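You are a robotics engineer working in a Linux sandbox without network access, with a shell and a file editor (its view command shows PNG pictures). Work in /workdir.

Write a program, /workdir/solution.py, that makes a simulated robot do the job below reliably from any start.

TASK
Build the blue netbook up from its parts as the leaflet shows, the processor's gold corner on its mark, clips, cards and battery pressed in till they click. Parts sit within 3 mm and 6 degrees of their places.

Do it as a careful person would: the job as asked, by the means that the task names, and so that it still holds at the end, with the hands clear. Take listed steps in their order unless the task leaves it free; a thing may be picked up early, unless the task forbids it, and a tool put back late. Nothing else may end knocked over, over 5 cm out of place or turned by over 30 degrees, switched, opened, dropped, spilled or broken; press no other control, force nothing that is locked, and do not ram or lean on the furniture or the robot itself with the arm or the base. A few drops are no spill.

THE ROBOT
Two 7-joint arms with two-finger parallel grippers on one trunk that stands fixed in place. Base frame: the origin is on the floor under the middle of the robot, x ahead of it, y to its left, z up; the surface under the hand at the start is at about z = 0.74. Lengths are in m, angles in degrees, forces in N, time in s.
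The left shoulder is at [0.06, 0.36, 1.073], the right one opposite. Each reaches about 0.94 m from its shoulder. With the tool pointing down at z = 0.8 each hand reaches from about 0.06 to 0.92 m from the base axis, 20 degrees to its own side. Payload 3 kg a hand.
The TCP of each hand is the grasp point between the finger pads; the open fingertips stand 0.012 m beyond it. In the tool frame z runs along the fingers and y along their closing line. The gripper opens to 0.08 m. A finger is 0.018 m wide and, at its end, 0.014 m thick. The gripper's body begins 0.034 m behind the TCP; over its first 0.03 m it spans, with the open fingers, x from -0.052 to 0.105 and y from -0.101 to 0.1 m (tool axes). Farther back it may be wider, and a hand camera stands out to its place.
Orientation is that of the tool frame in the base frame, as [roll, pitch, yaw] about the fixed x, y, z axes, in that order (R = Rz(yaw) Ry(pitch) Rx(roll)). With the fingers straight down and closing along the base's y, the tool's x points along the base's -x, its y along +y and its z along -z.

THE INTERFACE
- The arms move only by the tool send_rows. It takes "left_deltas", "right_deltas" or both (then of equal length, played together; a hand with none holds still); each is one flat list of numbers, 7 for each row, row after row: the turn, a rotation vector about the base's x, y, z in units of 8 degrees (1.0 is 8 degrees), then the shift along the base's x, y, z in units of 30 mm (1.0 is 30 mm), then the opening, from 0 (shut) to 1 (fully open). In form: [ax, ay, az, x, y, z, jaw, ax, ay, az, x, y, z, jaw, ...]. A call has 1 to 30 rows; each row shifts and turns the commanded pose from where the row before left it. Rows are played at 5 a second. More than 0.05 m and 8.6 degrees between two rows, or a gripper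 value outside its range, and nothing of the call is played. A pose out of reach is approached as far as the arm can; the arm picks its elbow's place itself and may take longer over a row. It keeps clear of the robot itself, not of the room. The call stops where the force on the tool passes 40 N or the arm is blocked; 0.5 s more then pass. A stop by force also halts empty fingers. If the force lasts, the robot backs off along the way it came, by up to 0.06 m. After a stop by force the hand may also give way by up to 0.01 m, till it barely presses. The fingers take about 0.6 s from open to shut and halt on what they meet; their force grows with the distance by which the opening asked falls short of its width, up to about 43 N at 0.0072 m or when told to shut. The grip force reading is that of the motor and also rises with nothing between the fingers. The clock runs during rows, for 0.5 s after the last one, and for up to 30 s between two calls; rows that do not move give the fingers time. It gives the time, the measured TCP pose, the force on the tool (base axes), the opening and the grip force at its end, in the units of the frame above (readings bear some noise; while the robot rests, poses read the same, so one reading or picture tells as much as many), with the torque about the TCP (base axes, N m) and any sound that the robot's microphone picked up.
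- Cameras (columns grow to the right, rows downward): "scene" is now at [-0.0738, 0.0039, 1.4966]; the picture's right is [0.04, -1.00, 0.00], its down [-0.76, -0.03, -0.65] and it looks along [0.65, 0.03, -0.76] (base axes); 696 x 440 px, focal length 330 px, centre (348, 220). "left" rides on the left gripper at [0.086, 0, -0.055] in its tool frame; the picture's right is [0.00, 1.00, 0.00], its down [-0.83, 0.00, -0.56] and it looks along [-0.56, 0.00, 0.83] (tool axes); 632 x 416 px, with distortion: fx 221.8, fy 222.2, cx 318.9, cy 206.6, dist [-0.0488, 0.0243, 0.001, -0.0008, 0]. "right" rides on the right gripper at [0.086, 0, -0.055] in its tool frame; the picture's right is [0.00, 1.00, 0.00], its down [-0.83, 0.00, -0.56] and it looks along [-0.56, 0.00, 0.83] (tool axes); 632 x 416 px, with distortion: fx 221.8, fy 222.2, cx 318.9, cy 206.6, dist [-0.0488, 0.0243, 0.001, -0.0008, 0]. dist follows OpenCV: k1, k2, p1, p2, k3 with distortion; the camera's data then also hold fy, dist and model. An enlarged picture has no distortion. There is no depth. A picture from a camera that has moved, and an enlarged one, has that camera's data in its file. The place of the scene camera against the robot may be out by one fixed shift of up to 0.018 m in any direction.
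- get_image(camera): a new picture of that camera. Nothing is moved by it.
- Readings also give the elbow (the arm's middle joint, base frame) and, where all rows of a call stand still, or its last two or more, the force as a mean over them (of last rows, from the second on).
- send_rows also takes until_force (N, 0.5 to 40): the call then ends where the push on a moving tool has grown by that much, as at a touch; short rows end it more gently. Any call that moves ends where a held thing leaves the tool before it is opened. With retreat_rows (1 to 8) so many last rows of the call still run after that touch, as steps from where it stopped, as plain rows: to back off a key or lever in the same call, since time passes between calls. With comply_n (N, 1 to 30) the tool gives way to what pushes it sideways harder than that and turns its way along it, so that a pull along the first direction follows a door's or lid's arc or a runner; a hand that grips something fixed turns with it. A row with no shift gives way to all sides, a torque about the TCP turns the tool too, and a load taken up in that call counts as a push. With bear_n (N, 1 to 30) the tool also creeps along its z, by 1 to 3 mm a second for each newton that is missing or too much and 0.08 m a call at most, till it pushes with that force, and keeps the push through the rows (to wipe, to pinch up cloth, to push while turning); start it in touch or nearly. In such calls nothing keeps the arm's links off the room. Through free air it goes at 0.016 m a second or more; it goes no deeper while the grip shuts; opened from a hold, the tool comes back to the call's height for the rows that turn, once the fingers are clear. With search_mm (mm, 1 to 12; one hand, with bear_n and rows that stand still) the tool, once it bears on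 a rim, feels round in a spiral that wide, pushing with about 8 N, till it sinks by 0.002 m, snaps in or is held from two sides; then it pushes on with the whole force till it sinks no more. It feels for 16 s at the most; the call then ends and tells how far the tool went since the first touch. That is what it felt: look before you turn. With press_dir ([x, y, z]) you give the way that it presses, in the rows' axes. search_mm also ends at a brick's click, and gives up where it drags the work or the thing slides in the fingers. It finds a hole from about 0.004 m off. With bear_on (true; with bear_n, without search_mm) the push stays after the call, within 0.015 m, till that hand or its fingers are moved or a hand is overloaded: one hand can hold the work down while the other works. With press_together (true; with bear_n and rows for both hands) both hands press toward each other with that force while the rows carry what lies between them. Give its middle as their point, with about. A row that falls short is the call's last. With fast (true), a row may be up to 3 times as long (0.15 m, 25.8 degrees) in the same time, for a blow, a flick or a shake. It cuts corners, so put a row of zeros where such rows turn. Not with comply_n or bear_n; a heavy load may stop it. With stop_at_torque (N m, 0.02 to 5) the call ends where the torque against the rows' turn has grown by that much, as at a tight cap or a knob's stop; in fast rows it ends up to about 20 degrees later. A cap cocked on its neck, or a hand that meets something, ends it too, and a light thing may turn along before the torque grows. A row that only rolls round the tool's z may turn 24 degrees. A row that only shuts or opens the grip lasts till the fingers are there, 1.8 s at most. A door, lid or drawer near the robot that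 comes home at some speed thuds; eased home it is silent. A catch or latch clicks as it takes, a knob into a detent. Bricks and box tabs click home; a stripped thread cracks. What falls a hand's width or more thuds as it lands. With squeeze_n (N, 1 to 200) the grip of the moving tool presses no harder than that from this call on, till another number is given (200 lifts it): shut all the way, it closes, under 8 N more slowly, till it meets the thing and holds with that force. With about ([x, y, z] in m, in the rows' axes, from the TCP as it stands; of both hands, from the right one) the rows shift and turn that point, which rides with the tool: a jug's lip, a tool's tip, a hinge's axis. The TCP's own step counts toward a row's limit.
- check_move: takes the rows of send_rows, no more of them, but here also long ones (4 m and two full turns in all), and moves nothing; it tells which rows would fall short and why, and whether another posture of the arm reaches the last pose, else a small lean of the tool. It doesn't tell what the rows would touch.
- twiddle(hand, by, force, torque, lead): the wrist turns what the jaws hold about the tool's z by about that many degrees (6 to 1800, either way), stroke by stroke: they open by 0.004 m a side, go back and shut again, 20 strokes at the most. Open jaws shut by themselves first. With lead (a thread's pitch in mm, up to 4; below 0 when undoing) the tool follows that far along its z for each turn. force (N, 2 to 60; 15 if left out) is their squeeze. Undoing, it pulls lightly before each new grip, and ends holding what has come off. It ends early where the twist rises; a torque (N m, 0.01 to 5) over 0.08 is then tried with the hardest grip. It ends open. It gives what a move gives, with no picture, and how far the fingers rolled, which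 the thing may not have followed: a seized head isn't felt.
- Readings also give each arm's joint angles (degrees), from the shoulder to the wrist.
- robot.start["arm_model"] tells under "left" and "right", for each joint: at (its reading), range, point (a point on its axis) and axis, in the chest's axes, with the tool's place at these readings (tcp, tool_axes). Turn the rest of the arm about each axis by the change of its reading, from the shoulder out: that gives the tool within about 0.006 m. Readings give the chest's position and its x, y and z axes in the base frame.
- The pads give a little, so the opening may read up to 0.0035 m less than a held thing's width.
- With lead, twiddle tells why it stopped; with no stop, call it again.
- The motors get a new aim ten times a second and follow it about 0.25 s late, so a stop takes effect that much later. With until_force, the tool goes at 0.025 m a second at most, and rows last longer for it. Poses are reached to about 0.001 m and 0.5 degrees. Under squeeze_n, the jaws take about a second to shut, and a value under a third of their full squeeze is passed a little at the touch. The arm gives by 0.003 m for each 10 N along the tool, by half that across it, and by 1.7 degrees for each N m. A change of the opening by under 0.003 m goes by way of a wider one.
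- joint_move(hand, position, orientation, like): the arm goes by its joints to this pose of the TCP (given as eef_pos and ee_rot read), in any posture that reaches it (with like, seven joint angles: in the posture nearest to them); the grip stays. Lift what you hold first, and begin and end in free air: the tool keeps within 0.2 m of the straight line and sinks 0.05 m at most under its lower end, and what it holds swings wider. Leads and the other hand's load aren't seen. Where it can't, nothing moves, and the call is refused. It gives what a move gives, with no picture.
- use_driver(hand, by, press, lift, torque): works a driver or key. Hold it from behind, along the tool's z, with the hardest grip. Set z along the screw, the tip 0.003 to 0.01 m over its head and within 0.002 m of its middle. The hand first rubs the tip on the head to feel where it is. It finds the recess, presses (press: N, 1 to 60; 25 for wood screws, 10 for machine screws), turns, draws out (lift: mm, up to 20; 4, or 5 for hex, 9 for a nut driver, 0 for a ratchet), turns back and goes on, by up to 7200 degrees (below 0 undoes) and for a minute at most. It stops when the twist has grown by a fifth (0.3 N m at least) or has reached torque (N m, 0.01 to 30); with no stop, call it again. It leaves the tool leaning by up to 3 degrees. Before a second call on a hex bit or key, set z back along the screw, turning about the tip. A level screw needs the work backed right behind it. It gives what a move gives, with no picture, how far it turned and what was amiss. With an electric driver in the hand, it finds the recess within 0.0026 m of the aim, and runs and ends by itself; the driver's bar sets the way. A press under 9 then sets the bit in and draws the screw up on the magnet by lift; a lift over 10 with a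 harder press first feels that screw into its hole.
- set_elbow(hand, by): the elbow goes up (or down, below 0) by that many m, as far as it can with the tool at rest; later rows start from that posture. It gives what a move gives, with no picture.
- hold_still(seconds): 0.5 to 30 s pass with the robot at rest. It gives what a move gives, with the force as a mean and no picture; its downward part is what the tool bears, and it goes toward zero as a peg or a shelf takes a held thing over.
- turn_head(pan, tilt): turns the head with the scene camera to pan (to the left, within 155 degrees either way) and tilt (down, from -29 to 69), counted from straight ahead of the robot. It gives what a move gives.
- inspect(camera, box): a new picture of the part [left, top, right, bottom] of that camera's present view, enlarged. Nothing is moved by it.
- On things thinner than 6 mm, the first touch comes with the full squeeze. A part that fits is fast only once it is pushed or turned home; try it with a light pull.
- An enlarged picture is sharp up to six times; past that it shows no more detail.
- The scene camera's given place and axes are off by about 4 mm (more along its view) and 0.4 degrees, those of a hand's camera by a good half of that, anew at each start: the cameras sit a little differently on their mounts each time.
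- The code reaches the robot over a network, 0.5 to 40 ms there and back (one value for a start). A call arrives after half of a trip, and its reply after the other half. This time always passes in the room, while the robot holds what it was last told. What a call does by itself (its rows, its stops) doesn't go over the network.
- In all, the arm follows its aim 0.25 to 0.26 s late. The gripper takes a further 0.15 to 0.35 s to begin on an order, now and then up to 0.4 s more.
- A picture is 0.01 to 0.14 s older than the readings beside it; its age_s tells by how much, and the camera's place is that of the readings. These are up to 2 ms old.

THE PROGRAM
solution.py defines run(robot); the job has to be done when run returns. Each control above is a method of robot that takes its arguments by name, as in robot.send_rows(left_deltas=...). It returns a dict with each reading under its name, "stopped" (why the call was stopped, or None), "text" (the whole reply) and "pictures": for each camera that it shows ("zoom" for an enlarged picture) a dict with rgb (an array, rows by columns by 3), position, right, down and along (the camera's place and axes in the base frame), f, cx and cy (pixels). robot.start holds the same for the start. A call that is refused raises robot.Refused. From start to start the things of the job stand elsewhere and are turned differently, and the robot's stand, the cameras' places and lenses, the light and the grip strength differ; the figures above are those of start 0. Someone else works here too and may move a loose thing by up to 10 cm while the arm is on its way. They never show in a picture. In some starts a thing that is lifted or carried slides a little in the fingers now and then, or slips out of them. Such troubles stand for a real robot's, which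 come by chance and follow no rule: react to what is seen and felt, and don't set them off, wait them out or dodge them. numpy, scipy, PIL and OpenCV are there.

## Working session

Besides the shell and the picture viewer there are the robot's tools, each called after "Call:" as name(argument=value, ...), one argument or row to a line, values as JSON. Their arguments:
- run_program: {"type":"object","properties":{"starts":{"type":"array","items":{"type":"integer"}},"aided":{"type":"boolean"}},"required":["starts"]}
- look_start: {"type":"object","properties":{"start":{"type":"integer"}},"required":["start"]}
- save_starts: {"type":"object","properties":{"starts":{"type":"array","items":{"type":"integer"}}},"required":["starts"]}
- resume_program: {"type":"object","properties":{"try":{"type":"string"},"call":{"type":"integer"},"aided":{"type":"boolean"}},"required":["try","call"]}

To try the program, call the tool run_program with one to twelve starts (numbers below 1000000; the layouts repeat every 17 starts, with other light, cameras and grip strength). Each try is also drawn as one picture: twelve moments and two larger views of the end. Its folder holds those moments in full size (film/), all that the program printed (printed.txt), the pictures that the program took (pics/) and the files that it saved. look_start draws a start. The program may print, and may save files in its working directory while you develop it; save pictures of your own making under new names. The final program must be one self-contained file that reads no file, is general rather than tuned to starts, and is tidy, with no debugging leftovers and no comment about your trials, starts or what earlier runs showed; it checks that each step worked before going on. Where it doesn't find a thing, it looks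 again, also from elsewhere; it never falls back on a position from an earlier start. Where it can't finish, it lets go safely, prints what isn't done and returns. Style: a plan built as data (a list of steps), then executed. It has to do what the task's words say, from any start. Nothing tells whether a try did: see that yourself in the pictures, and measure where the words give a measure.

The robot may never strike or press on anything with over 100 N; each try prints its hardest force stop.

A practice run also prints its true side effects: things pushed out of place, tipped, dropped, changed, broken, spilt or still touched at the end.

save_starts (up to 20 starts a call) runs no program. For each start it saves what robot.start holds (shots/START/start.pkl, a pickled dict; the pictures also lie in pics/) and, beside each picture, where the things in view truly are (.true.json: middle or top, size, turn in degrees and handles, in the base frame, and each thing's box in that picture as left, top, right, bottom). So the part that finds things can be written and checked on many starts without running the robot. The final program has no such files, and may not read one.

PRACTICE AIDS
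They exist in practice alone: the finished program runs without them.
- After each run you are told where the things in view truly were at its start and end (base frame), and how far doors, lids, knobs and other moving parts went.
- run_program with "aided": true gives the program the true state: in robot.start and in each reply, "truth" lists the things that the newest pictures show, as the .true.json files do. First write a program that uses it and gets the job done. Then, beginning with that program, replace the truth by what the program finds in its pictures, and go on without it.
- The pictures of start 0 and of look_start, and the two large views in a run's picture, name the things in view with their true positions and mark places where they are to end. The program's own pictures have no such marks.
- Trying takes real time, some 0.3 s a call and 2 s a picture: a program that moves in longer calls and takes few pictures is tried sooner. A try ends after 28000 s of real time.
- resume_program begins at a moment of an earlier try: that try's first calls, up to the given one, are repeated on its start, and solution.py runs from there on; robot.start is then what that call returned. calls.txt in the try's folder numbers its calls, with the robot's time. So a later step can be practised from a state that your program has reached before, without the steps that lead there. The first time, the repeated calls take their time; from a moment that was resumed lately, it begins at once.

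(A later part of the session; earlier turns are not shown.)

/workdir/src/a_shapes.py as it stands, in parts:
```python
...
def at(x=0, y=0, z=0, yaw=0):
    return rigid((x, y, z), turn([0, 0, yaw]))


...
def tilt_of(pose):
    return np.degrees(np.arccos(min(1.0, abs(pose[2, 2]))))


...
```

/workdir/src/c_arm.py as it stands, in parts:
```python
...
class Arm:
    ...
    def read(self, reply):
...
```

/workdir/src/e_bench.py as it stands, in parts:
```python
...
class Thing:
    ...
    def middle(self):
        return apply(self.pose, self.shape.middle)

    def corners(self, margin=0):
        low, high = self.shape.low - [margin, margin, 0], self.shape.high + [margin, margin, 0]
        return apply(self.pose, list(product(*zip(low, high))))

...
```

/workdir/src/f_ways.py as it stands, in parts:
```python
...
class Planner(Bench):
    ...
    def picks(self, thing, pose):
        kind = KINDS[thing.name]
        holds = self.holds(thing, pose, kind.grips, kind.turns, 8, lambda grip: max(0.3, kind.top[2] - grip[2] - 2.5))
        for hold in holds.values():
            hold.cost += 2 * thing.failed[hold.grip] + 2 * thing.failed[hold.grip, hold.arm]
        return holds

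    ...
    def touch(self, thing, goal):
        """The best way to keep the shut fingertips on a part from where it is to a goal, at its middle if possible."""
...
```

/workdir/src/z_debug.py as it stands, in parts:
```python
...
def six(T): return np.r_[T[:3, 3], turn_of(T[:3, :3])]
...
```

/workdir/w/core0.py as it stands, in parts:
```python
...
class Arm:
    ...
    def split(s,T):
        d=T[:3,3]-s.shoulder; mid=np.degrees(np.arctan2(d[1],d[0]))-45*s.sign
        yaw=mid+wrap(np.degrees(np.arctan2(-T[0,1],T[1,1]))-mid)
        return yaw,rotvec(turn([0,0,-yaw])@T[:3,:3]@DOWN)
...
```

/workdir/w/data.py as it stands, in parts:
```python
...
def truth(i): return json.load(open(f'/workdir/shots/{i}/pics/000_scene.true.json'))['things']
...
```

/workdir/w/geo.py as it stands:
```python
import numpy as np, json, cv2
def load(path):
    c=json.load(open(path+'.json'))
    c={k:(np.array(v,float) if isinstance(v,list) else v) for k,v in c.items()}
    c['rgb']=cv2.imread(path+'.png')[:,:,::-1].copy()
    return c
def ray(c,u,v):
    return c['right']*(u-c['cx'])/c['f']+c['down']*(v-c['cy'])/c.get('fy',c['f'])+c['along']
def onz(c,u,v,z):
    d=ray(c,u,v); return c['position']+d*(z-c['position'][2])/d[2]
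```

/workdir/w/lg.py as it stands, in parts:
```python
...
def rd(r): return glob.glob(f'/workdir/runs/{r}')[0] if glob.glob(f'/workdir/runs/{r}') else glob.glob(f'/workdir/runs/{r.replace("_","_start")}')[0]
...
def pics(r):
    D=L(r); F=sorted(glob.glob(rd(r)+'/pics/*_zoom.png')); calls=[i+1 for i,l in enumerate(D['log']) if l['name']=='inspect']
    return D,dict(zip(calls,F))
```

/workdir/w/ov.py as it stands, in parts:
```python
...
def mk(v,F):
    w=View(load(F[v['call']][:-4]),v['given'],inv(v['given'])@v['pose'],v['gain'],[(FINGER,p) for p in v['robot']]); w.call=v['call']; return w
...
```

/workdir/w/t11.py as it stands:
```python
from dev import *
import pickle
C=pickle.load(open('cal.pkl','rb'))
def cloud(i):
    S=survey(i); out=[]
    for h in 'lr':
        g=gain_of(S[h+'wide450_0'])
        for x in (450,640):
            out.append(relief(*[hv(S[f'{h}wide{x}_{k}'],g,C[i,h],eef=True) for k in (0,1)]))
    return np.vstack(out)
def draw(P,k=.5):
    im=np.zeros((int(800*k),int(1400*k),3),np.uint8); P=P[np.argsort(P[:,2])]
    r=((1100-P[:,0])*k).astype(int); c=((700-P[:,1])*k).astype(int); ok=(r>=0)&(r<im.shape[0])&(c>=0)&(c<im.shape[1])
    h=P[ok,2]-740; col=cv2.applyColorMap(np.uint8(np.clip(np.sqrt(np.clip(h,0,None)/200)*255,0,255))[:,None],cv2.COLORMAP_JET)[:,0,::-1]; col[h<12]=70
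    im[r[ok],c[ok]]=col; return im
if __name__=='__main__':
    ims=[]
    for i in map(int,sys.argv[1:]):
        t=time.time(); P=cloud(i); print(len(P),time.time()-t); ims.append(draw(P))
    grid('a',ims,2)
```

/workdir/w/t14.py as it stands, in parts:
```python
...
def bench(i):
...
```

```bash
cd /workdir; cat src/g_build.py src/z_debug.py
```

```text
# ---------------------------------------------------------------- building

TRIES = 12
FEELERS = ((0, 0.25), (0, 2), (1.3, 0.25), (-1.3, 0.25), (0, 0.25))


def nearest_seat(thing, seat):
    """The seat, in that turn of it which the part fits and is closest to."""
    yaw, turns = yaw_of(inv(seat) @ thing.pose), KINDS[thing.name].turns
    return seat @ at(yaw=yaw if turns == ROUND else round(yaw * turns / 360) * 360 / turns)


class Builder(Planner):
    """Takes the parts and puts them in."""

    def take(self, thing, hold, views):
        """Grip a part and lift it."""
        arm, width, others = hold.arm, hold.grip[4], self.bodies(thing)
        arm.opening = width + 8
        self.travel(arm, raised(thing.pose @ hold.hand, 30))
        close = arm.picture(thing.near(arm.pose[:3, 3], 8))
        thing.pose = fit(thing.shape, thing.pose, [*views, close], doubt(thing.name, 1, 1, 1, 1), others)[0]
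        note(' three', six(thing.pose) - [0, 0, TABLE, 0, 0, 0])
        for level in (TABLE, TABLE + 11):
            if np.abs(thing.corners()[::2, 2] - level).max() < 1.8:
                thing.pose = at(*thing.pose[:2, 3], level, yaw_of(thing.pose))
        before = thing.pose
        thing.pose, share = fit(thing.shape, thing.pose, [close], doubt(thing.name, 0.8, FIXED, FIXED, 0.5), others)
        note(' close', share, six(inv(before) @ thing.pose)[[0, 1, 5]], thing.pose[2, 3] - TABLE)
        if share < 0.45:
            raise Setback(f'the {thing.name} has moved')
        grasp = thing.pose @ hold.hand
        arm.move(raised(grasp, hold.lift + 9), 10)
        arm.settle(raised(grasp, hold.lift + 9))
        touched = arm.move(raised(arm.pose, np.rint(grasp[2, 3] + hold.lift - arm.pose[2, 3])), 1.5, until_force=3)
        if arm.pose[2, 3] < grasp[2, 3] + hold.lift + 3.5:
            arm.jaws(0, squeeze_n=20)
        note(' grip', touched, arm.width - width, six(inv(grasp) @ arm.pose), arm.force)
        if not -3.5 < arm.width - width < 1.5:
            thing.failed.update([hold.grip, (hold.grip, arm)])
            arm.release(max(arm.width + 4, width + 8))
            raise Setback(f"the {thing.name} wasn't gripped")
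        miss = inv(arm.pose) @ grasp
        arm.held = twist([miss[0, 3], 0, miss[2, 3], 0, turn_of(miss[:3, :3])[1], 0]) @ inv(hold.hand)
        arm.load, arm.girth = thing, arm.width
        arm.lift(15)

    def aim(self, arm, base, gripped, slide):
        """Measure where the base is, and how the part sits in the fingers. slide: how far it may have slid across."""
        thing = arm.load
        views = [arm.picture(self.chassis.corners()), arm.picture(thing.near(arm.pose[:3, 3], 10))]
        pose = arm.pose @ gripped
        for spread in ((slide, 0.3, 2, 0.4, 4, 0.6), (slide / 2, 0.2, 0.7, 0.3, 1.5, 0.4)):
            spread = np.multiply(spread, doubt(thing.name, 1, 1, 1, 1))
            pose, share = fit(thing.shape, pose, views, spread, self.bodies(thing), levelled(arm.pose))
        note('  in hand', share, six(inv(levelled(arm.pose)) @ pose @ inv(gripped) @ inv(arm.pose) @ levelled(arm.pose)))
        if share > 0.4:
            thing.pose, arm.held = pose, inv(arm.pose) @ pose
        return self.follow(base, views)

    def put(self, move, step, base):
        """Lower the held part into its seat, feeling about if it lands on the rim, and let go."""
        arm, thing, gripped = move.pick.arm, move.pick.arm.load, move.pick.arm.held
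        place, drop = at(*step.seat) @ move.place.hand @ inv(move.pick.hand), max(0, move.place.lift - move.pick.lift)
        hover = max(step.rim, drop) + 4

        def goal(height):
            return raised(base.pose @ place @ inv(arm.held), height)

        self.travel(arm, goal(25))
        if not self.aim(arm, base, gripped, 0.25):
            self.find_chassis()
            if not np.isfinite(self.judge(thing, goal(0))(arm, goal(drop), 0)[0]):
                raise Setback('the seat is out of reach now')
            self.travel(arm, goal(25))
            self.aim(arm, base, gripped, 0.25)
        for offset, slide in FEELERS:
            arm.move(goal(hover), 5)
            if not self.aim(arm, base, gripped, slide):
                raise Setback('the chassis has moved')
            arm.settle(goal(hover) @ at(offset))
            height = hover
            for force in (3, 5, 5):
                arm.lower(height - drop + 2.5, force)
                before, height = height, arm.pose[2, 3] - goal(0)[2, 3]
                note('  lower', drop, six(inv(goal(0)) @ arm.pose), arm.force, arm.clicks)
                if height < drop + 1 or height > before - 0.5:
                    break
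            if height < max(step.rim - 1.5, drop + 1.3):
                arm.release()
                thing.pose = base.pose @ place
                return
        thing.failed[move.pick.grip] += 1
        arm.release()

    def set_down(self, arm, spot):
        self.travel(arm, raised(spot @ inv(arm.held), 14))
        arm.lower(18)
        arm.release()

    def push(self, thing, hold, goal, press):
        """Put the shut fingertips on a part, slide it to a goal, and press it down there if asked.

        Returns how high its top stands over where it would be at the goal.
        """
        arm, clicks = hold.arm, hold.arm.clicks
        arm.opening = 0
        self.travel(arm, raised(thing.pose @ hold.hand, 7))
        arm.settle(raised(thing.pose @ hold.hand, 7))
        arm.lower(12)
        note(' touch', six(inv(goal @ hold.hand) @ arm.pose), arm.force, arm.clicks)
        shift = at(*goal[:2, 3], 0, yaw_of(goal)) @ inv(at(*thing.pose[:2, 3], 0, yaw_of(thing.pose)))
        if arm.clicks == clicks and norm(apply(shift, thing.middle) - thing.middle) > 1.2:
            arm.move(shift @ arm.pose, 1 if press else 5, bear_n=4, press_dir=[0, 0, -1])
            thing.pose = shift @ thing.pose
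            note(' slid', six(inv(goal @ hold.hand) @ arm.pose), arm.force, arm.clicks)
        for _ in range(press):
            if arm.clicks == clicks:
                arm.lower(3, 5)
                note(' press', six(inv(goal @ hold.hand) @ arm.pose), arm.force, arm.clicks)
        height = (arm.pose - goal @ hold.hand)[2, 3] + max(0, arm.force[2]) * 0.3
        arm.lift(30, 10)
        return height

    def carry(self, thing, step, base, views):
        """Bring a part to its seat, or else to where that can be done from."""
        picks, places = self.picks(thing, thing.pose), self.places(thing, base.pose @ at(*step.seat))
        if not places:
            raise Setback(f"the seat of the {thing.name} can't be reached")
        move, first = best_move(picks, places), None
        if picks and (not move or move.cost > min(hold.cost for hold in places.values()) + 6):
            cost, first, spot = self.relay(thing, picks, places)
        if first and (not move or cost + 2 < move.cost):
            note(' relay', first.pick.arm.side, first.cost, first.pick.grip, tilt_of(first.pick.hand), six(spot))
            self.take(thing, first.pick, views)
            self.set_down(first.pick.arm, spot @ first.place.hand @ inv(first.pick.hand))
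            thing.failed.clear()
        elif move:
            note(' move', move.pick.arm.side, move.cost, move.pick.grip, tilt_of(move.pick.hand), move.pick.lift, move.place.lift)
            self.take(thing, move.pick, views)
            self.put(move, step, base)
        else:
            hold, goal = self.drag(thing)
            note(' drag', hold.arm.side, tilt_of(hold.hand), (goal - thing.pose)[:3, 3])
            self.push(thing, hold, goal, 0)

    def unload(self):
        """Lay what the hand still holds on bare table."""
        arm, thing = self.active, self.active.load
        if thing:
            turns = KINDS[thing.name].turns
            for spot, k in product(islice(self.spots(thing, thing.middle), 60), range(turns)):
                spot = spot @ at(yaw=360 * k / turns)
                if sum(self.judge(thing, spot)(arm, spot @ inv(arm.held), arm.width + 4)) < 7:
                    return self.set_down(arm, spot)
            arm.lower(arm.pose[2, 3] - TABLE)
            arm.release()

    def advance(self, step, pushes):
        """Look at the step's part and do what it needs next. Returns the part, and whether it is in."""
        self.unload()
        if not any(thing.name == step.part and not thing.built_in for thing in self.things):
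            self.survey()
        base = next(thing for thing in self.things if thing.name == step.base)
        loose = [thing for thing in self.things if thing.name == step.part and not thing.built_in]
        if not loose:
            raise Setback(f'no {step.part} is seen')
        thing = min(loose, key=lambda thing: norm(thing.pose[:3, 3] - apply(base.pose, step.seat)))
        views, clicks = self.examine(thing, base), sum(arm.clicks for arm in self.arms)
        seat = nearest_seat(thing, base.pose @ at(*step.seat))
        miss = inv(seat @ at(*KINDS[step.part].top)) @ thing.pose @ at(*KINDS[step.part].top)
        aside, over, askew = norm(miss[:2, 3]), miss[2, 3], norm(turn_of(miss[:3, :3]))
        done = aside < 1.5 and over < 1 and askew < 3 and not step.click
        if aside < 20:
            note(' seat', step.part, six(miss), done)
        if not done:
            hold = aside < 6 and askew < 15 and pushes[thing] < 2 and self.touch(thing, seat)
            if hold:
                pushes[thing] += 1
                height = self.push(thing, hold, seat, 2 if step.click else 1)
                done = aside < 2 and askew < 5 and height < 1.3
            else:
                pushes[thing] = 0
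                self.carry(thing, step, base, views)
            if step.click:
                done = sum(arm.clicks for arm in self.arms) > clicks
        if done:
            thing.pose, thing.built_in = nearest_seat(thing, base.pose @ at(*step.seat)), True
        return done

    def perform(self, step):
        """Go on with a step till it is done. Returns whether it is."""
        pushes = Counter()
        note('STEP', step.part, step.seat)
        for _ in range(TRIES):
            try:
                if self.advance(step, pushes):
                    return True
            except (Setback, self.active.robot.Refused) as setback:
                print(f'{step.part}: {setback}')
                note('SETBACK', setback)
        return False

    def withdraw(self):
        """Let go, and take the hands away."""
        for action in (self.unload, *(partial(self.park, arm) for arm in self.arms)):
            try:
                action()
            except (Setback, self.active.robot.Refused) as setback:
                print(f'While withdrawing: {setback}')


def run(robot):
    builder = Builder(robot)
    undone = list(dropwhile(builder.perform, PLAN))
    builder.withdraw()
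    print('Not put in: ' + ', '.join(step.part for step in undone) if undone else 'All the parts are in.')


# ---------------------------------------------------------------- DEV ONLY
import pickle, time, traceback, sys
np.set_printoptions(suppress=True, precision=2, linewidth=250)
LOG, NOTES, FITS = [], [], []
def six(T): return np.r_[T[:3, 3], turn_of(T[:3, :3])]
def note(*a):
    NOTES.append('%4d %4.0f ' % (len(LOG), next((l['reply']['time_s'] for l in LOG[::-1] if 'time_s' in l['reply']), 0)) + ' '.join('%.2f' % x if isinstance(x, float) else str(x) for x in a))
class Spy:
    def __init__(s, robot): s._r = robot; s.start = robot.start; s.Refused = robot.Refused
    def __getattr__(s, name):
        def call(**k):
            r = getattr(s._r, name)(**k)
            LOG.append(dict(name=name, args=k, reply={a: b for a, b in r.items() if a != 'pictures'}))
            return r
        return call
_view_init, _fit, _run = View.__init__, fit, run
def _vi(self, picture, given, mount, gain, robot):
    _view_init(self, picture, given, mount, gain, robot); self.call = len(LOG); self.gain = gain
View.__init__ = _vi
def fit(shape, pose, views, spread, others=(), pivot=None):
    r = _fit(shape, pose, views, spread, others, pivot); nm = {id(v): k for k, v in SHAPES.items()}
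    FITS.append(dict(call=len(LOG), note=len(NOTES), by=sys._getframe(1).f_code.co_name, name=nm.get(id(shape), 'chassis'), start=pose, pose=r[0], share=r[1], spread=spread, pivot=pivot, others=[(nm.get(id(s)), p) for s, p in others],
                     views=[dict(call=v.call, pose=v.pose, given=v.given, gain=v.gain, robot=[p for _, p in v.robot]) for v in views]))
    return r
def run(robot):
    t0 = time.time()
    try: _run(Spy(robot))
    except Exception: NOTES.append(traceback.format_exc()); print(traceback.format_exc()[-600:])
    finally:
        open('notes.txt', 'w').write('\n'.join(NOTES) + '\n'); pickle.dump(dict(log=LOG, fits=FITS), open('log.pkl', 'wb'))
        print('real %.0f cpu %.0f calls %d' % (time.time() - t0, time.process_time(), len(LOG)))
```

```bash
cd /workdir; ./build.sh; cat w/lg.py w/ov.py w/nt.sh w/cl.py w/st.py w/t14.py w/top.py w/dev.py w/data.py; ls runs | tail -20; ls shots; df -h . | tail -1
```

```text
1405 solution.py
import pickle,sys,glob,numpy as np
np.set_printoptions(suppress=True,precision=2,linewidth=250)
def rd(r): return glob.glob(f'/workdir/runs/{r}')[0] if glob.glob(f'/workdir/runs/{r}') else glob.glob(f'/workdir/runs/{r.replace("_","_start")}')[0]
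def L(r): return pickle.load(open(rd(r)+'/log.pkl','rb'))
def pics(r):
    D=L(r); F=sorted(glob.glob(rd(r)+'/pics/*_zoom.png')); calls=[i+1 for i,l in enumerate(D['log']) if l['name']=='inspect']
    return D,dict(zip(calls,F))
# ov.py run call[:name] ... : overlays of the last fits made at these calls
from dev import *
from lg import *
def mk(v,F):
    w=View(load(F[v['call']][:-4]),v['given'],inv(v['given'])@v['pose'],v['gain'],[(FINGER,p) for p in v['robot']]); w.call=v['call']; return w
def getfit(D,F,call,name=None,k=-1):
    fs=[f for f in D['fits'] if f['call']==call and (not name or name in f['name'])]
    f=dict(max(fs,key=lambda f:f['share']) if fs[k]['by'] in('recognise','<listcomp>') else fs[k]); f['views']=[mk(v,F) for v in f['views']]; f['others']=[(SHAPES[n],p) for n,p in f['others']]; f['shape']=SHAPES[f['name']]; return f
if __name__=='__main__':
    ims=[]; r=None
    for a in sys.argv[1:]:
        if '_' in a: r=a; D,F=pics(r); continue
        if a[0]=='p': ims.append(load(F[int(a[1:])][:-4])['rgb']); continue
        c,n,vi=(a.split(':')+['',''])[:3]; f=getfit(D,F,int(c),n)
        for v in ([f['views'][int(vi)]] if vi else f['views']):
            im=overlay(v,[(f['shape'],f['pose'])],f['others']); cv2.putText(im,'%s %d %s %.2f'%(r,v.call,f['name'],f['share']),(5,15),0,.5,(255,255,0),1); ims.append(im)
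    grid('a',ims,min(len(ims),2 if len(ims)<=4 else 3))
#!/bin/bash
# nt.sh run first last
f=$(ls -d /workdir/runs/${1/_/_start})/notes.txt
awk -v a=$2 -v b=$3 '$1>=a && $1<=b' $f | tr -s ' ' | sed 's/\[ /[/g; s/ \]/]/g' | cut -d' ' -f2,4- | cut -c1-${4:-130}
# cl.py run first last : calls in brief
from lg import *
D=L(sys.argv[1]); a,b=map(int,sys.argv[2:4])
for i in range(a,b+1):
    l=D['log'][i-1]; r=l['reply']
    if l['name']=='inspect': print(i,'pic'); continue
    s='left' if 'left_deltas' in l['args'] or l['args'].get('hand')=='left' else 'right'; d=np.reshape(l['args'].get(s+'_deltas',[0]*7),(-1,7))
    print(i,s[0],len(d),(d[:,3:6].sum(0)*30).round(),(d[:,:3].sum(0)*8).round(),'->',(np.array(r[s+'_eef_pos'])*1000).round(),np.round(r[s+'_ee_rot']),'w%.1f'%(r[s+'_width']*1000),'J',np.round(r[s+'_joint angles']) if len(sys.argv)>4 else '',(r['stopped'] or '')[:70],r.get('heard') or '', ' '.join(x for x in r['text'].split('\n') if 'short' in x or 'reach' in x)[:200])
import sys,re,glob,numpy as np,collections
np.set_printoptions(suppress=True,precision=1,linewidth=200)
S=collections.defaultdict(lambda:collections.defaultdict(list))
def nums(l): return [float(x) for x in re.findall(r'-?\d+\.?\d*(?:e-?\d+)?',l)][2:]
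for r in sys.argv[2:]:
  for f in sorted(glob.glob(f'/workdir/runs/{r}_start*/notes.txt')):
    for l in open(f):
        w=l.split()
        if len(w)<3: continue
        if w[2]=='STEP': part=' '.join(w[3:]).split(' (')[0]
        elif w[2] in sys.argv[1].split(','): S[w[2]][part].append(nums(l))
for k in S:
    print('==',k)
    for p,v in S[k].items():
        v=np.array([x for x in v if len(x)==len(v[0])]); print('%-9s n=%2d'%(p[:9],len(v)),'med',np.median(v,0),'min',v.min(0),'max',v.max(0)) if k not in('examine','follow','close') else print('%-9s'%p[:9],' '.join('%d'%(100*x) for x in np.sort(v[:,0])[:12]),'med %.2f'%np.median(v[:,0]))
# offline: planner on the surveyed layouts
from t11 import *
import dev
def note(*a): pass
dev.note=note
class FakeRobot: pass
def bench(i):
    r=FakeRobot(); r.start=pickle.load(open(f'/workdir/shots/{i}/start.pkl','rb')); b=Planner(r)
    try: b.things,b.cloud,b.marks=pickle.load(open(f'/tmp/c{i}.pkl','rb')); b.things=[Thing(*t) for t in b.things]; b.chassis=b.things[0]; return b
    except FileNotFoundError: pass
    S=survey(i); b.tune=lambda *a: Thing('chassis',C[i],True)
    def overlook(arm,shift=0):
        h=arm.side[0]; g=gain_of(S[h+'wide450_0']); f=lambda k:hv(S[h+k],g,C[i,h])
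        return [(f(f'wide{x}_0'),f(f'wide{x}_1')) for x in (450,640)],[f(k) for k in ('half450_0','half450_1','half640_0','half640_1')]
    b.overlook=overlook; b.survey(); pickle.dump(([(t.name,t.pose,t.built_in) for t in b.things],b.cloud,b.marks),open(f'/tmp/c{i}.pkl','wb')); return b
def show(m): return '%s%.0f'%(m.pick.arm.side[0],m.cost)+('p%.0f'%tilt_of(m.pick.hand) if tilt_of(m.pick.hand)>1 else '')+('d%.0f'%m.place.lift if m.place.lift>1.5 else '')
if __name__=='__main__':
  for i in map(int,sys.argv[1:]):
    b=bench(i); line=[]; T=truth(i); t0=time.time()
    for step in PLAN:
        base=next(t for t in b.things if t.name==step.base); loose=[t for t in b.things if t.name==step.part and not t.built_in]
        if not loose: line.append(step.part[:4]+' MISSING'); continue
        t=loose[0]; goal=base.pose@at(*step.seat)
        ok=[x for x in T if NAMES[t.name] in x['name'] and norm(np.array(x['centre'][:2])*1000-t.middle[:2])<10]
        tag=step.part[:3]+('' if ok or t.name=='battery' else '?')+' '
        try: b.standpoints_round(b.arm_for(t),t.middle,150+.7*t.shape.radius,26)
        except Setback: tag+='NOVIEW '
        try:
          for _ in range(3):
            picks,places=b.picks(t,t.pose),b.places(t,goal); m=best_move(picks,places)
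            if not places: tag+='NOPLACE'; break
            if not picks:
                h,g=b.drag(t); tag+='drag%s p%.0f '%((g-t.pose)[:2,3].round(),tilt_of(h.hand)); t.pose=g; continue
            if not m or m.cost>min(p.cost for p in places.values())+6:
                c,f,spot=b.relay(t,picks,places)
                if f and (not m or c+2<m.cost): tag+='relay %s%s '%(show(f),spot[:2,3].round()); t.pose=spot; continue
            tag+=show(m) if m else 'NONE'; break
        except Setback as s: tag+='NODRAG%s'%t.middle[:2].round()
        if len(tag)>7: line.append(tag)
        t.pose,t.built_in=goal,True
    print(i,'|'.join(line),'%.0fs'%(time.time()-t0),flush=True)
from t14 import *
def ortho(i,x0=380,x1=1000,y0=-520,y1=520,k=1.0):
    b=bench(i); S=survey(i); views=[]
    for h in 'lr':
        g=gain_of(S[h+'wide450_0']); views+=[hv(S[h+t],g,C[i,h]) for t in ('half450_0','half450_1','half640_0','half640_1')]
    xs=np.arange(x1,x0,-1/k); ys=np.arange(y1,y0,-1/k); Y,X=np.meshgrid(ys,xs); P=np.stack([X,Y,np.full_like(X,748)],-1)
    top=np.zeros(P.shape,np.float32); best=np.zeros(P.shape[:2])
    for v in views:
        px=v.project(P); m=np.minimum(px,np.array(v.rgb.shape[1::-1])-1-px).min(-1); ok=m>best; top[ok]=v.sample(px)[ok]; best[ok]=m[ok]
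    im=np.clip(top,0,255).astype(np.uint8); c=b.cloud[np.argsort(b.cloud[:,2])]
    col=cv2.applyColorMap(np.uint8(np.clip((c[:,2]-740)/150*255,0,255))[:,None],cv2.COLORMAP_JET)[:,0,::-1]
    for p,cc in zip(c,col): cv2.circle(im,(int((y1-p[1])*k),int((x1-p[0])*k)),1,cc.tolist(),-1)
    for p in b.marks: cv2.circle(im,(int((y1-p[1])*k),int((x1-p[0])*k)),0,(255,0,0),-1)
    for t in b.things:
        q=t.corners()[[0,2,6,4]]; cv2.polylines(im,[np.int32(np.c_[(y1-q[:,1])*k,(x1-q[:,0])*k])],True,(255,0,255),1)
    cv2.putText(im,str(i),(5,25),0,.9,(255,255,0),2); return im
if __name__=='__main__': grid('a',[ortho(int(a),k=.9) for a in sys.argv[1:]],2)
import sys,glob,time
import numpy as np
np.set_printoptions(suppress=True,precision=2,linewidth=200)
for f in sorted(glob.glob('/workdir/src/[a-y]_*.py')): exec(compile(open(f).read(),f,'exec'))
from data import survey,truth,grid,load
NAMES={'chassis':'chassis','main board':'main board','processor':'processor','fan':'fan','heat sink':'heat sink','clip':'clip','memory module':'memory','wireless card':'wireless','storage card':'storage','clock cell':'cell','USB board':'usb','speaker':'speaker','battery':'battery'}
RESTS={'chassis':0,'main board':11,'processor':11,'fan':0,'heat sink':8,'clip':0,'memory module':11,'wireless card':11,'storage card':11,'clock cell':11,'USB board':11,'speaker':0,'battery':0}
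def overlay(view,items,others=(),zoom=1,crop=None):
    im=np.clip(view.rgb,0,255).astype(np.uint8)
    im=cv2.resize(im,None,fx=zoom,fy=zoom,interpolation=cv2.INTER_CUBIC); allp=[]
    for shape,pose in items:
        e=Edges(shape,pose,view,others)
        if not len(e.points): continue
        e.measure(pose,2); m=e.misses(pose); px=view.project(apply(pose,e.points)); allp.append(px)
        for p,w,mm in zip(px,e.weights,m):
            q=((p+.5)*zoom-.5).round().astype(int)
            cv2.circle(im,tuple(map(int,q)),1 if zoom>1.5 else 0,(0,255,0) if w>.5 and abs(mm)<1 else (255,255,0) if w>.5 else (255,0,255),-1)
    if crop and allp:
        p=np.vstack(allp)*zoom; a=np.maximum(p.min(0)-crop,0).astype(int); b=(p.max(0)+crop).astype(int); im=im[a[1]:b[1],a[0]:b[0]]
    return im
def six(T): return np.r_[T[:3,3],turn_of(T[:3,:3])]
NOM=rigid([85.6,0,-54.4],turn([0,-34.25,0])@np.array([[0,-1,0],[1,0,0],[0,0,1.]]))
TIPS=rigid([0,0,12.3],np.diag([-1.,1,-1]))
def gain_of(p):
    v=hv(p); g=np.stack(np.meshgrid(np.arange(330,800,10),np.arange(-400,400,10),[740]),-1).reshape(1,-1,3); px=v.project(g)
    return np.array(GROUND)/np.median(v.sample(px)[v.holds(px)],0)
def hv(p,gain=1,mount=np.eye(4),w=0,eef=True):
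    H=p['tool']@TIPS
    return View(p,p['tool']@NOM,mount,gain,[(FINGER,H@at(0,0,0,a)@at(0,w/2)) for a in (0,180)])
def refine(name,obs,solids,minn=25,thr=0.25,reach=4):
    """obs: (view,pose,others). per edge segment: outward and z displacement"""
    shape=SHAPES[name]; seg=[]; spacing=np.clip(shape.radius/35,0.6,2.5); info={}
    for si,(top,bottom,col) in enumerate(solids):
        for li,loop in enumerate((top,bottom) if top[0,2]-bottom[0,2]>0.5 else (top,)):
            for k,(a,b) in enumerate(zip(loop,np.roll(loop,1,axis=0))):
                n=max(1,round(norm(b-a)/spacing)); o=np.cross(b-a,[0,0,1]); o/=norm(o); o*=np.sign(o@((a+b)/2-loop.mean(0)))
                key=(si,li,int(round(np.degrees(np.arctan2(o[1],o[0]))/90))%4); seg+=[(key,o)]*n; info.setdefault(key,[]).append((a+b)/2)
    tree=cKDTree(np.c_[shape.points,shape.tangents]); rows={}; cols={}
    for view,pose,others in obs:
        e=Edges(shape,pose,view,others)
        if len(e.points)<5: continue
        e.measure(pose,reach); m=-e.misses(pose); P=e.points.copy(); base=e.across(pose)
        idx=cKDTree(shape.points).query(P)[1]; O=np.array([seg[i][1] for i in idx])
        e.points=P+O*.1; jo=(e.across(pose)-base)*10; e.points=P+[0,0,.1]; jz=(e.across(pose)-base)*10; e.points=P
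        sc=1/view.pixel_size(apply(pose,shape.middle))
        for i,w,a,b,c in zip(idx,e.weights,jo,jz,m): rows.setdefault(seg[i][0],[]).append((w,a/sc,b/sc,c/sc))
    for key in sorted(rows):
        r=np.array(rows[key]); ok=r[:,0]>.5
        if len(r)<minn: continue
        c=np.mean(info[key],0); tag='%2d %s %s at %s n=%d ok=%.2f'%(key[0],'tb'[key[1]],['+X','+Y','-X','-Y'][key[2]],np.round(c,1),len(r),ok.mean())
        if ok.sum()<10: print(tag); continue
        A,b=r[ok,1:3],r[ok,3]
        s=least_squares(lambda p:np.r_[A@p-b,p[1]*.04*np.sqrt(len(b))],[0,0],loss='soft_l1',f_scale=.15)
        if np.abs(s.x).max()>thr or ok.mean()<.6: print(tag,'out %.2f up %.2f rms %.2f'%(*s.x,np.median(np.abs(s.fun))))
def colours(name,obs):
    shape=SHAPES[name]; acc={}
    for view,pose,others in obs:
        g=np.stack(np.meshgrid(np.arange(0,632,3.),np.arange(0,415,3.)),-1).reshape(-1,2); B=[(shape,pose),*others,*view.robot]
        cs=[cast(B,view.pose[:3,3],view.rays(g+d))[1] for d in ((0,0),(2,0),(-2,0),(0,2),(0,-2))]
        same=np.all([np.abs(c-cs[0]).sum(1)<1 for c in cs],0); px=view.rgb[g[:,1].astype(int),g[:,0].astype(int)]
        for c in np.unique(cs[0][same],axis=0):
            k=same&(cs[0]==c).all(1)
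            if k.sum()>5: acc.setdefault(tuple(c.round().astype(int).tolist()),[]).append(np.median(px[k],0))
    for c,v in acc.items(): print('   colour',c,len(v),np.median(v,0).round(),'+-',np.std(v,0).round())
import glob,pickle,json,cv2,numpy as np
from geo import load
def survey(i):
    d=[x for x in glob.glob(f'/workdir/runs/00[89]_start{i}')][0]
    L=[l for l in pickle.load(open(d+'/log.pkl','rb')) if 'pic' in l]
    F=sorted(glob.glob(d+'/pics/*_zoom.png')); out={}
    for l,f in zip(L,F): out[l['side'][0]+l['tag']]=dict(load(f[:-4]),tool=l['pose'])
    for k,f in enumerate(F[len(L):]): out[f'scene{k}']=load(f[:-4])
    return out
def truth(i): return json.load(open(f'/workdir/shots/{i}/pics/000_scene.true.json'))['things']
def grid(name,ims,cols):
    H=max(i.shape[0] for i in ims);W=max(i.shape[1] for i in ims)
    rows=-(-len(ims)//cols); g=np.zeros((rows*H,cols*W,3),np.uint8)
    for k,im in enumerate(ims): g[k//cols*H:k//cols*H+im.shape[0],k%cols*W:k%cols*W+im.shape[1]]=im
    cv2.imwrite('/workdir/w/'+name+'.png',g[:,:,::-1])
008_start7
008_start8
009_start10
009_start11
009_start12
009_start13
009_start14
009_start15
009_start16
009_start9
010_start12
010_start9
011_start0
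012_start0
012_start10
012_start14
012_start2
012_start3
012_start6
013_start1
0
1
10
11
12
13
14
15
16
2
3
4
5
6
7
8
9
/dev/vda        252G  2.4G   79G   3% /
```

```bash
cd /workdir/w; python3 - <<'E'
import re
s=open('lg.py').read()
s=s.replace("F=sorted(glob.glob(rd(r)+'/pics/*_zoom.png'))","F=sorted(glob.glob(rd(r)+'/pics/*_zoom.png'),key=lambda f:int(f.split('/')[-1].split('_')[0]))")
open('lg.py','w').write(s)
E
python3 - <<'E'
from lg import *
import json
D,F=pics('012_14')
print(len(F), len(glob.glob(rd('012_14')+'/pics/*_zoom.png')), sum(l['name']=='inspect' for l in D['log']))
import itertools
for c in list(F)[:3]+list(F)[-3:]:
    print(c,F[c], json.load(open(F[c][:-4]+'.json')).get('position'), D['log'][c-1]['args'])
E
./nt.sh 012_14 150 215 170; ls /tmp/c*.pkl
```

```text
404 404 404
3 /workdir/runs/012_start14/pics/003_zoom.png [0.4492, 0.2315, 1.0979] {'camera': 'left', 'box': [0, 0, 632, 416]}
4 /workdir/runs/012_start14/pics/004_zoom.png [0.4494, 0.2317, 1.0977] {'camera': 'left', 'box': [20, 40, 340, 250]}
5 /workdir/runs/012_start14/pics/005_zoom.png [0.4493, 0.2319, 1.0977] {'camera': 'left', 'box': [296, 40, 616, 250]}
1011 /workdir/runs/012_start14/pics/1065_zoom.png [0.6221, 0.0057, 0.8615] {'camera': 'left', 'box': [92, 84, 529, 372]}
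1013 /workdir/runs/012_start14/pics/1067_zoom.png [0.6214, 0.0058, 0.8436] {'camera': 'left', 'box': [0, 0, 628, 414]}
1014 /workdir/runs/012_start14/pics/1068_zoom.png [0.6214, 0.0058, 0.8436] {'camera': 'left', 'box': [91, 84, 529, 373]}
154 in hand 0.79 [0.08 -0.09 0.37 -0.08 0.05 0.06]
154 follow 0.78 [-0.26 0.31 -0.2]
157 in hand 0.70 [0.04 -0.08 0.41 -0.13 -0.06 0.06]
157 follow 0.81 [0.1 0.8 -0.09]
158 lower 1.00 [-0.6 -0.03 0.59 -0.23 -0.26 -0.05] [0. -0.4 -1.1] 0
166 follow 0.72 [0.93 -0.57 0.23]
166 examine fan left 0.80 [512.72 -7.51 9.73 -0.62 -0.09 91.24] 0.56
166 seat fan [-0.45 0.19 -0.28 -0.45 0.34 0.7] True
166 STEP heat sink (0, 0, 7.1)
170 examine heat sink left 0.56 [456.5 183.33 13.16 -0.35 0.87 -49.56] 0.91
170 move left 0.00 (0, 68, 1.8, 90, 9) 0.00 0 0
172 three [456.57 183.38 13.18 -0.38 0.84 -49.56]
172 close 0.58 [0.13 0.25 0.17] 13.17
176 grip False 0.20 [-0.22 0.59 0.82 -0.08 -0.18 0.09] [0.1 0.5 -0.6]
179 SETBACK the heat sink slipped out of the fingers
185 follow 0.68 [-0.46 0.4 -0.11]
185 examine heat sink left 0.04 [576.65 5.03 -0.24 0.56 0.31 106.4] 0.55
189 SETBACK the heat sink isn't where it was
193 seek chassis 1.22 [560. -47. 740. 0. -0. 90.]
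/tmp/c0.pkl
/tmp/c1.pkl
/tmp/c10.pkl
/tmp/c11.pkl
/tmp/c12.pkl
/tmp/c13.pkl
/tmp/c14.pkl
/tmp/c15.pkl
/tmp/c16.pkl
/tmp/c2.pkl
/tmp/c3.pkl
/tmp/c4.pkl
/tmp/c5.pkl
/tmp/c6.pkl
/tmp/c7.pkl
/tmp/c8.pkl
/tmp/c9.pkl
```

```bash
cd /workdir/w; python3 cl.py 012_14 176 190; python3 ov.py 012_14 p181 p184 p187 p189
```

```text
176 l 1 [0. 0. 0.] [0. 0. 0.] -> [508. 228. 767.] [ 180.   -0. -139.] w9.2 J    
177 l 3 [ 0.  0. 15.] [0. 0. 0.] -> [508. 228. 782.] [ 180.   -1. -139.] w9.2 J    
178 l 2 [ 0.  0. 28.] [0. 0. 0.] -> [507. 228. 810.] [ 180.   -0. -139.] w9.2 J    
179 l 30 [  -5. -274.   -0.] [  -2.   -1. -220.] -> [504. -19. 809.] [180.   0.  24.] w0.0 J  stopped in row 29 (left hand): the held thing left the tool; the comma  
180 l 2 [30. 15. 64.] [ 0. -0.  3.] -> [532.  -3. 873.] [-180.    0.   27.] w0.0 J    
181 pic
182 pic
183 l 15 [-9. -1.  0.] [  0.  -0. 110.] -> [524.  -5. 873.] [-180.   -0.  137.] w0.0 J    
184 pic
185 pic
186 l 8 [  4.  -2. 112.] [ -0.  -0. -55.] -> [528.  -8. 984.] [-180.   -0.   82.] w0.0 J    
187 pic
188 l 15 [ 1. -1.  1.] [  0.  -0. 110.] -> [528.  -8. 987.] [-180.   -0. -168.] w0.0 J    
189 pic
190 l 8 [ 24. -32.  49.] [  0.  -0. -56.] -> [ 552.  -40. 1036.] [180.   0. 136.] w0.0 J    
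```

View /workdir/w/a.png

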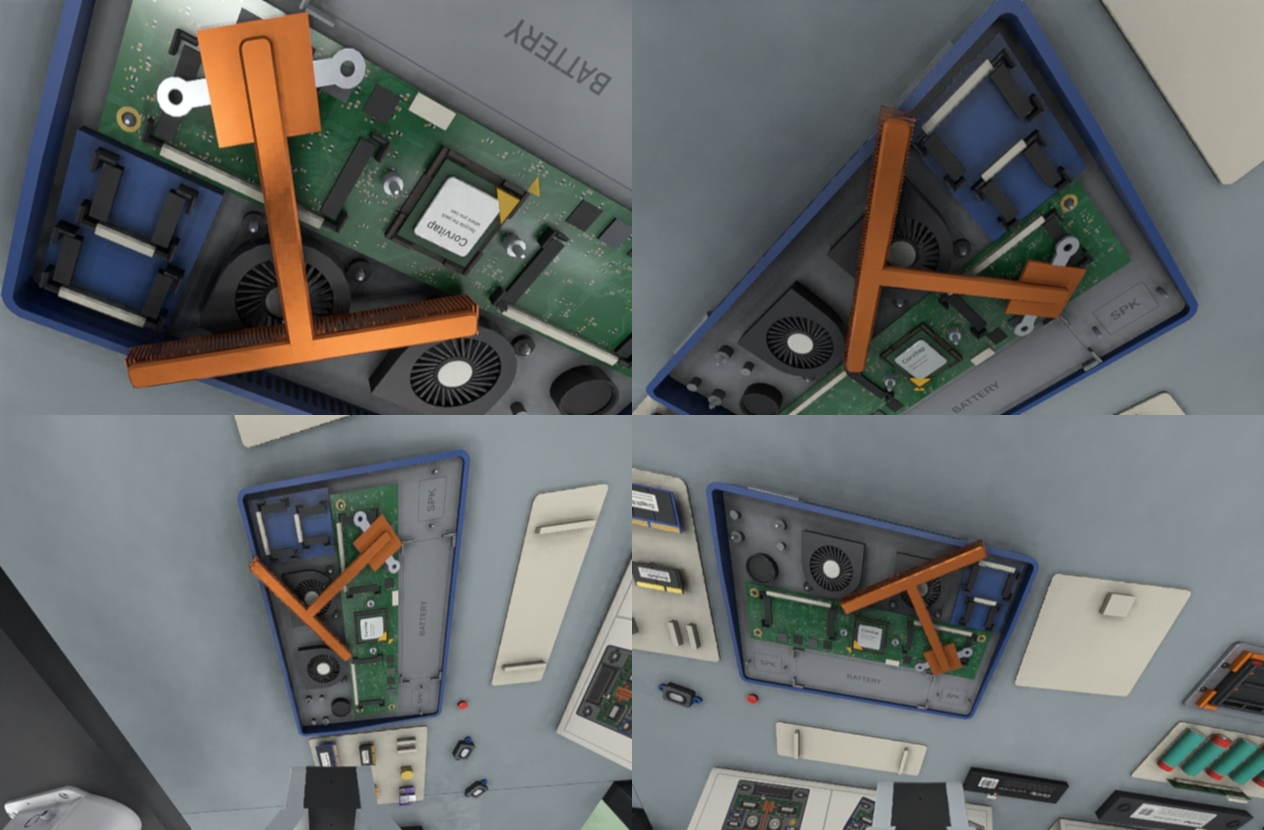

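```bash
cd /workdir/w; cat > t17.py <<'E'
from ov import *
D,F=pics('012_14')
def views_at(D,F,calls):
    vs={v['call']:v for f in D['fits'] for v in f['views']}
    return [mk(vs[c],F) for c in calls]
if __name__=='__main__':
    views=views_at(D,F,[187,189])
    for f in D['fits']:
        if f['call']==189: print(f['name'],six(f['start']).round(),six(f['pose']).round(),'%.2f'%f['share'])
    f=[f for f in D['fits'] if f['name']=='heat sink' and f['share']>.45 and f['call']>190][:6]
    for x in f: print(x['call'],six(x['pose']).round(1),x['share'])
E
python3 t17.py
```

```text
heat sink [576.  25. 740.   0.   0. 125.] [577.  33. 758.  11.   9. 124.] 0.31
heat sink [423. -75. 740.   0.   0. -55.] [434. -67. 760.  13.  -2. -56.] 0.21
heat sink [ 533. -159.  740.    0.    0.    0.] [ 554. -158.  750.    5.   -8.    1.] 0.27
heat sink [576.  29. 751.   0.   0. 125.] [578.  32. 758.  11.   9. 124.] 0.32
heat sink [423. -70. 751.   0.   0. -55.] [433. -68. 758.  11.  -1. -56.] 0.23
heat sink [ 530.  -60.  751.   -0.   -0. -175.] [ 543.  -68.  775.    0.  -11. -178.] 0.32
heat sink [576.  34. 762.   0.   0. 125.] [578.  32. 758.  11.   9. 124.] 0.32
heat sink [428. -70. 762.   0.   0. -55.] [432. -71. 788.  -6.   8. -55.] 0.26
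heat sink [ 530.  -55.  762.   -0.   -0. -175.] [ 538.  -64.  790.   -2.   -0. -178.] 0.40
398 [578.1  33.1 757.1   7.3   7.4 124. ] 0.48350653088080253
404 [578.3  32.3 756.4   8.7   6.2 124.4] 0.6185357470116152
407 [578.1  32.3 756.7   9.3   7.  124.6] 0.6671655788480524
407 [578.   32.4 756.7   9.3   7.  124.7] 0.6964995591349077
419 [570.  -46.6 785.5   0.3  -0.5  90.6] 0.8079285871045374
419 [570.1 -46.6 785.5   0.4  -0.6  90.5] 0.8171893688737049
```

```bash
cd /workdir/w; export OMP_NUM_THREADS=1; python3 top.py 2 8; time python3 t14.py 2 8
```

```text
2 fan NODRAG[904. 335.]|cli r1p8|sto r6d6|clo r3p8|USB relay r0[ 490. -100.] l2d2|spe r2p8|spe r2p8|bat l1p8 9s
8 fan NODRAG[857. 385.]|mem l2p8|wir r3p15|sto r6d6|clo r2p8|USB r4p15|spe r3p8|spea MISSING|bat l1p8 3s
real	0m14.001s
user	0m13.233s
sys	0m0.287s
```

View /workdir/w/a.png

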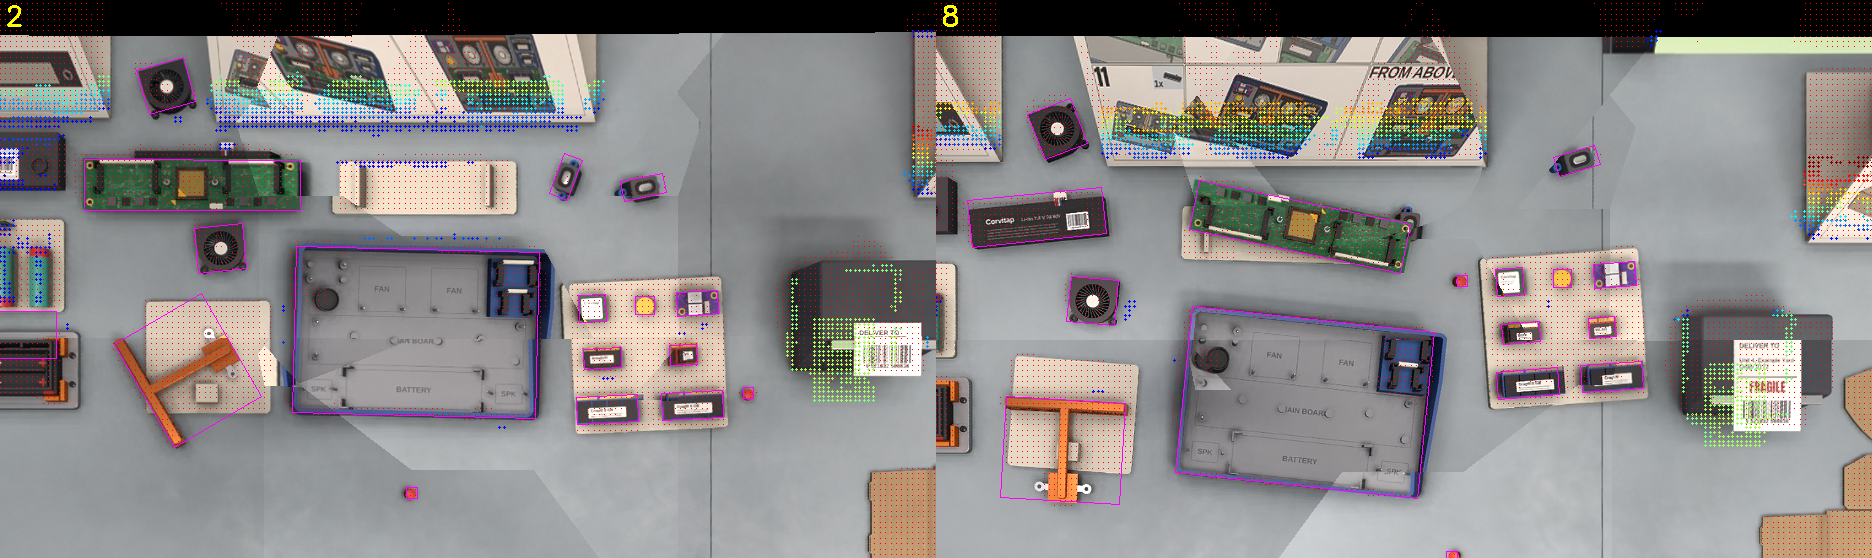

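```bash
cd /workdir/w; export OMP_NUM_THREADS=1; cat > t18.py <<'E'
from t14 import *
for i in (2,8):
    b=bench(i); b.things=[t for t in b.things if t.name!='main board']
    t=max((t for t in b.things if t.name=='fan'),key=lambda t:t.middle[0]); bat=[x for x in b.things if x.name=='battery'][0]
    print(i,six(t.pose).round(),six(bat.pose).round(),bat.corners()[::2,:2].round().tolist())
    for dx in range(0,-90,-10):
        row=[]
        for dy in (-20,0,20):
            g=at(dx,dy)@t.pose; P=b.picks(t,g)
            h=min(P.values(),key=lambda h:h.cost,default=None); k=b.touch(t,g)
            row.append(('%4.1f p%2.0f'%(h.cost,tilt_of(h.hand)) if h else '   none ')+(' t%4.1f p%2.0f'%(k.cost,tilt_of(k.hand)) if k else '   notouch'))
        print(dx,' | '.join(row))
    c=b.cloud; c=c[(abs(c[:,1]-t.middle[1])<130)&(c[:,0]>800)]
    for z in range(760,860,10):
        k=c[abs(c[:,2]-z)<3]; print(z,np.percentile(k[:,0],[0,20,50,100]) if len(k) else '')
E
python3 t18.py; python3 -c "
from data import *
for t in truth(2): print(t['name'],t['centre'],t.get('size'),t.get('turn'))" | grep -v -i "memory\|clip\|speaker"
```

```text
2 [904. 335. 738.   0.  -0. -74.] [633. 533. 737.   0.   0.  90.] [[654.0, 458.0], [602.0, 458.0], [654.0, 608.0], [602.0, 608.0]]
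0    none  t15.0 p37 |    none  t15.5 p37 |    none  t17.6 p37
-10    none  t13.6 p37 |    none  t13.7 p37 |    none  t13.7 p37
-20    none  t13.6 p37 |    none  t13.6 p37 |    none  t13.7 p37
-30    none  t13.6 p37 |    none  t13.6 p37 |    none  t13.7 p37
-40 11.5 p37 t13.6 p37 |  8.5 p37 t13.6 p37 | 10.3 p37 t13.7 p37
-50  6.8 p37 t13.6 p37 |  3.4 p 8 t13.6 p37 |  4.8 p30 t13.7 p37
-60  4.8 p30 t13.6 p37 |  2.8 p 0 t13.6 p37 |  2.4 p22 t13.7 p37
-70  1.8 p15 t15.9 p37 |  2.3 p 0 t13.6 p37 |  1.0 p 8 t13.7 p37
-80  0.5 p 8 t17.1 p37 |  1.0 p 8 t17.1 p37 |  0.5 p 8 t17.2 p37
760 [835. 860. 865. 885.]
770 [840. 875. 880. 895.]
780 [870. 880. 885. 895.]
790 [875. 880. 890. 900.]
800 [885.  890.  897.5 905. ]
810 [895. 905. 905. 915.]
820 [900.  901.  907.5 910. ]
830 
840 
850 
8 [856. 385. 740.  -0.  -0.  21.] [754. 407. 739.  -0.  -0. -84.] [[726.0, 480.0], [777.0, 485.0], [740.0, 330.0], [792.0, 336.0]]
0    none    notouch |    none  t17.3 p37 |    none  t15.3 p37
-10    none  t17.6 p37 |    none  t15.2 p37 |    none  t15.3 p37
-20    none  t15.2 p37 |    none  t15.2 p37 |    none  t15.3 p37
-30    none  t15.2 p37 |    none  t15.2 p37 |    none  t15.3 p37
-40    none  t15.2 p37 |    none  t15.2 p37 |    none  t15.3 p37
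-50    none  t15.2 p37 |  9.5 p30 t15.2 p37 | 13.0 p37 t15.3 p37
-60    none  t15.2 p37 |  5.3 p30 t15.2 p37 |  5.3 p30 t15.3 p37
-70    none  t15.2 p37 |    none  t15.2 p37 |    none  t15.3 p37
-80    none  t17.0 p37 |    none  t16.9 p37 |    none  t16.8 p37
760 [825. 830. 835. 860.]
770 [825. 830. 840. 850.]
780 [835. 840. 845. 855.]
790 [840. 845. 850. 860.]
800 [845. 845. 855. 865.]
810 [855. 855. 860. 880.]
820 [855. 860. 865. 880.]
830 [865. 870. 875. 880.]
840 [855. 855. 880. 885.]
850 [875. 880. 880. 885.]
blue netbook chassis [0.631, 0.058, 0.753] [0.27, 0.185, 0.027] None
green main board [0.795, 0.306, 0.758] [0.24, 0.056, 0.013] None
netbook processor [0.658, -0.138, 0.753] [0.03, 0.03, 0.004] None
blower fan [0.904, 0.335, 0.745] [0.053, 0.05, 0.01] None
blower fan [0.725, 0.275, 0.745] [0.053, 0.05, 0.01] None
copper heat sink [0.588, 0.31, 0.746] [0.132, 0.112, 0.015] None
purple usb board [0.664, -0.254, 0.755] [0.046, 0.026, 0.007] None
yellow clock cell [0.661, -0.196, 0.753] [0.02, 0.02, 0.004] None
black storage card [0.601, -0.149, 0.753] [0.042, 0.022, 0.004] None
red wireless card [0.606, -0.239, 0.753] [0.03, 0.022, 0.004] None
slim netbook battery [0.817, 0.295, 0.745] [0.15, 0.052, 0.011] None
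```

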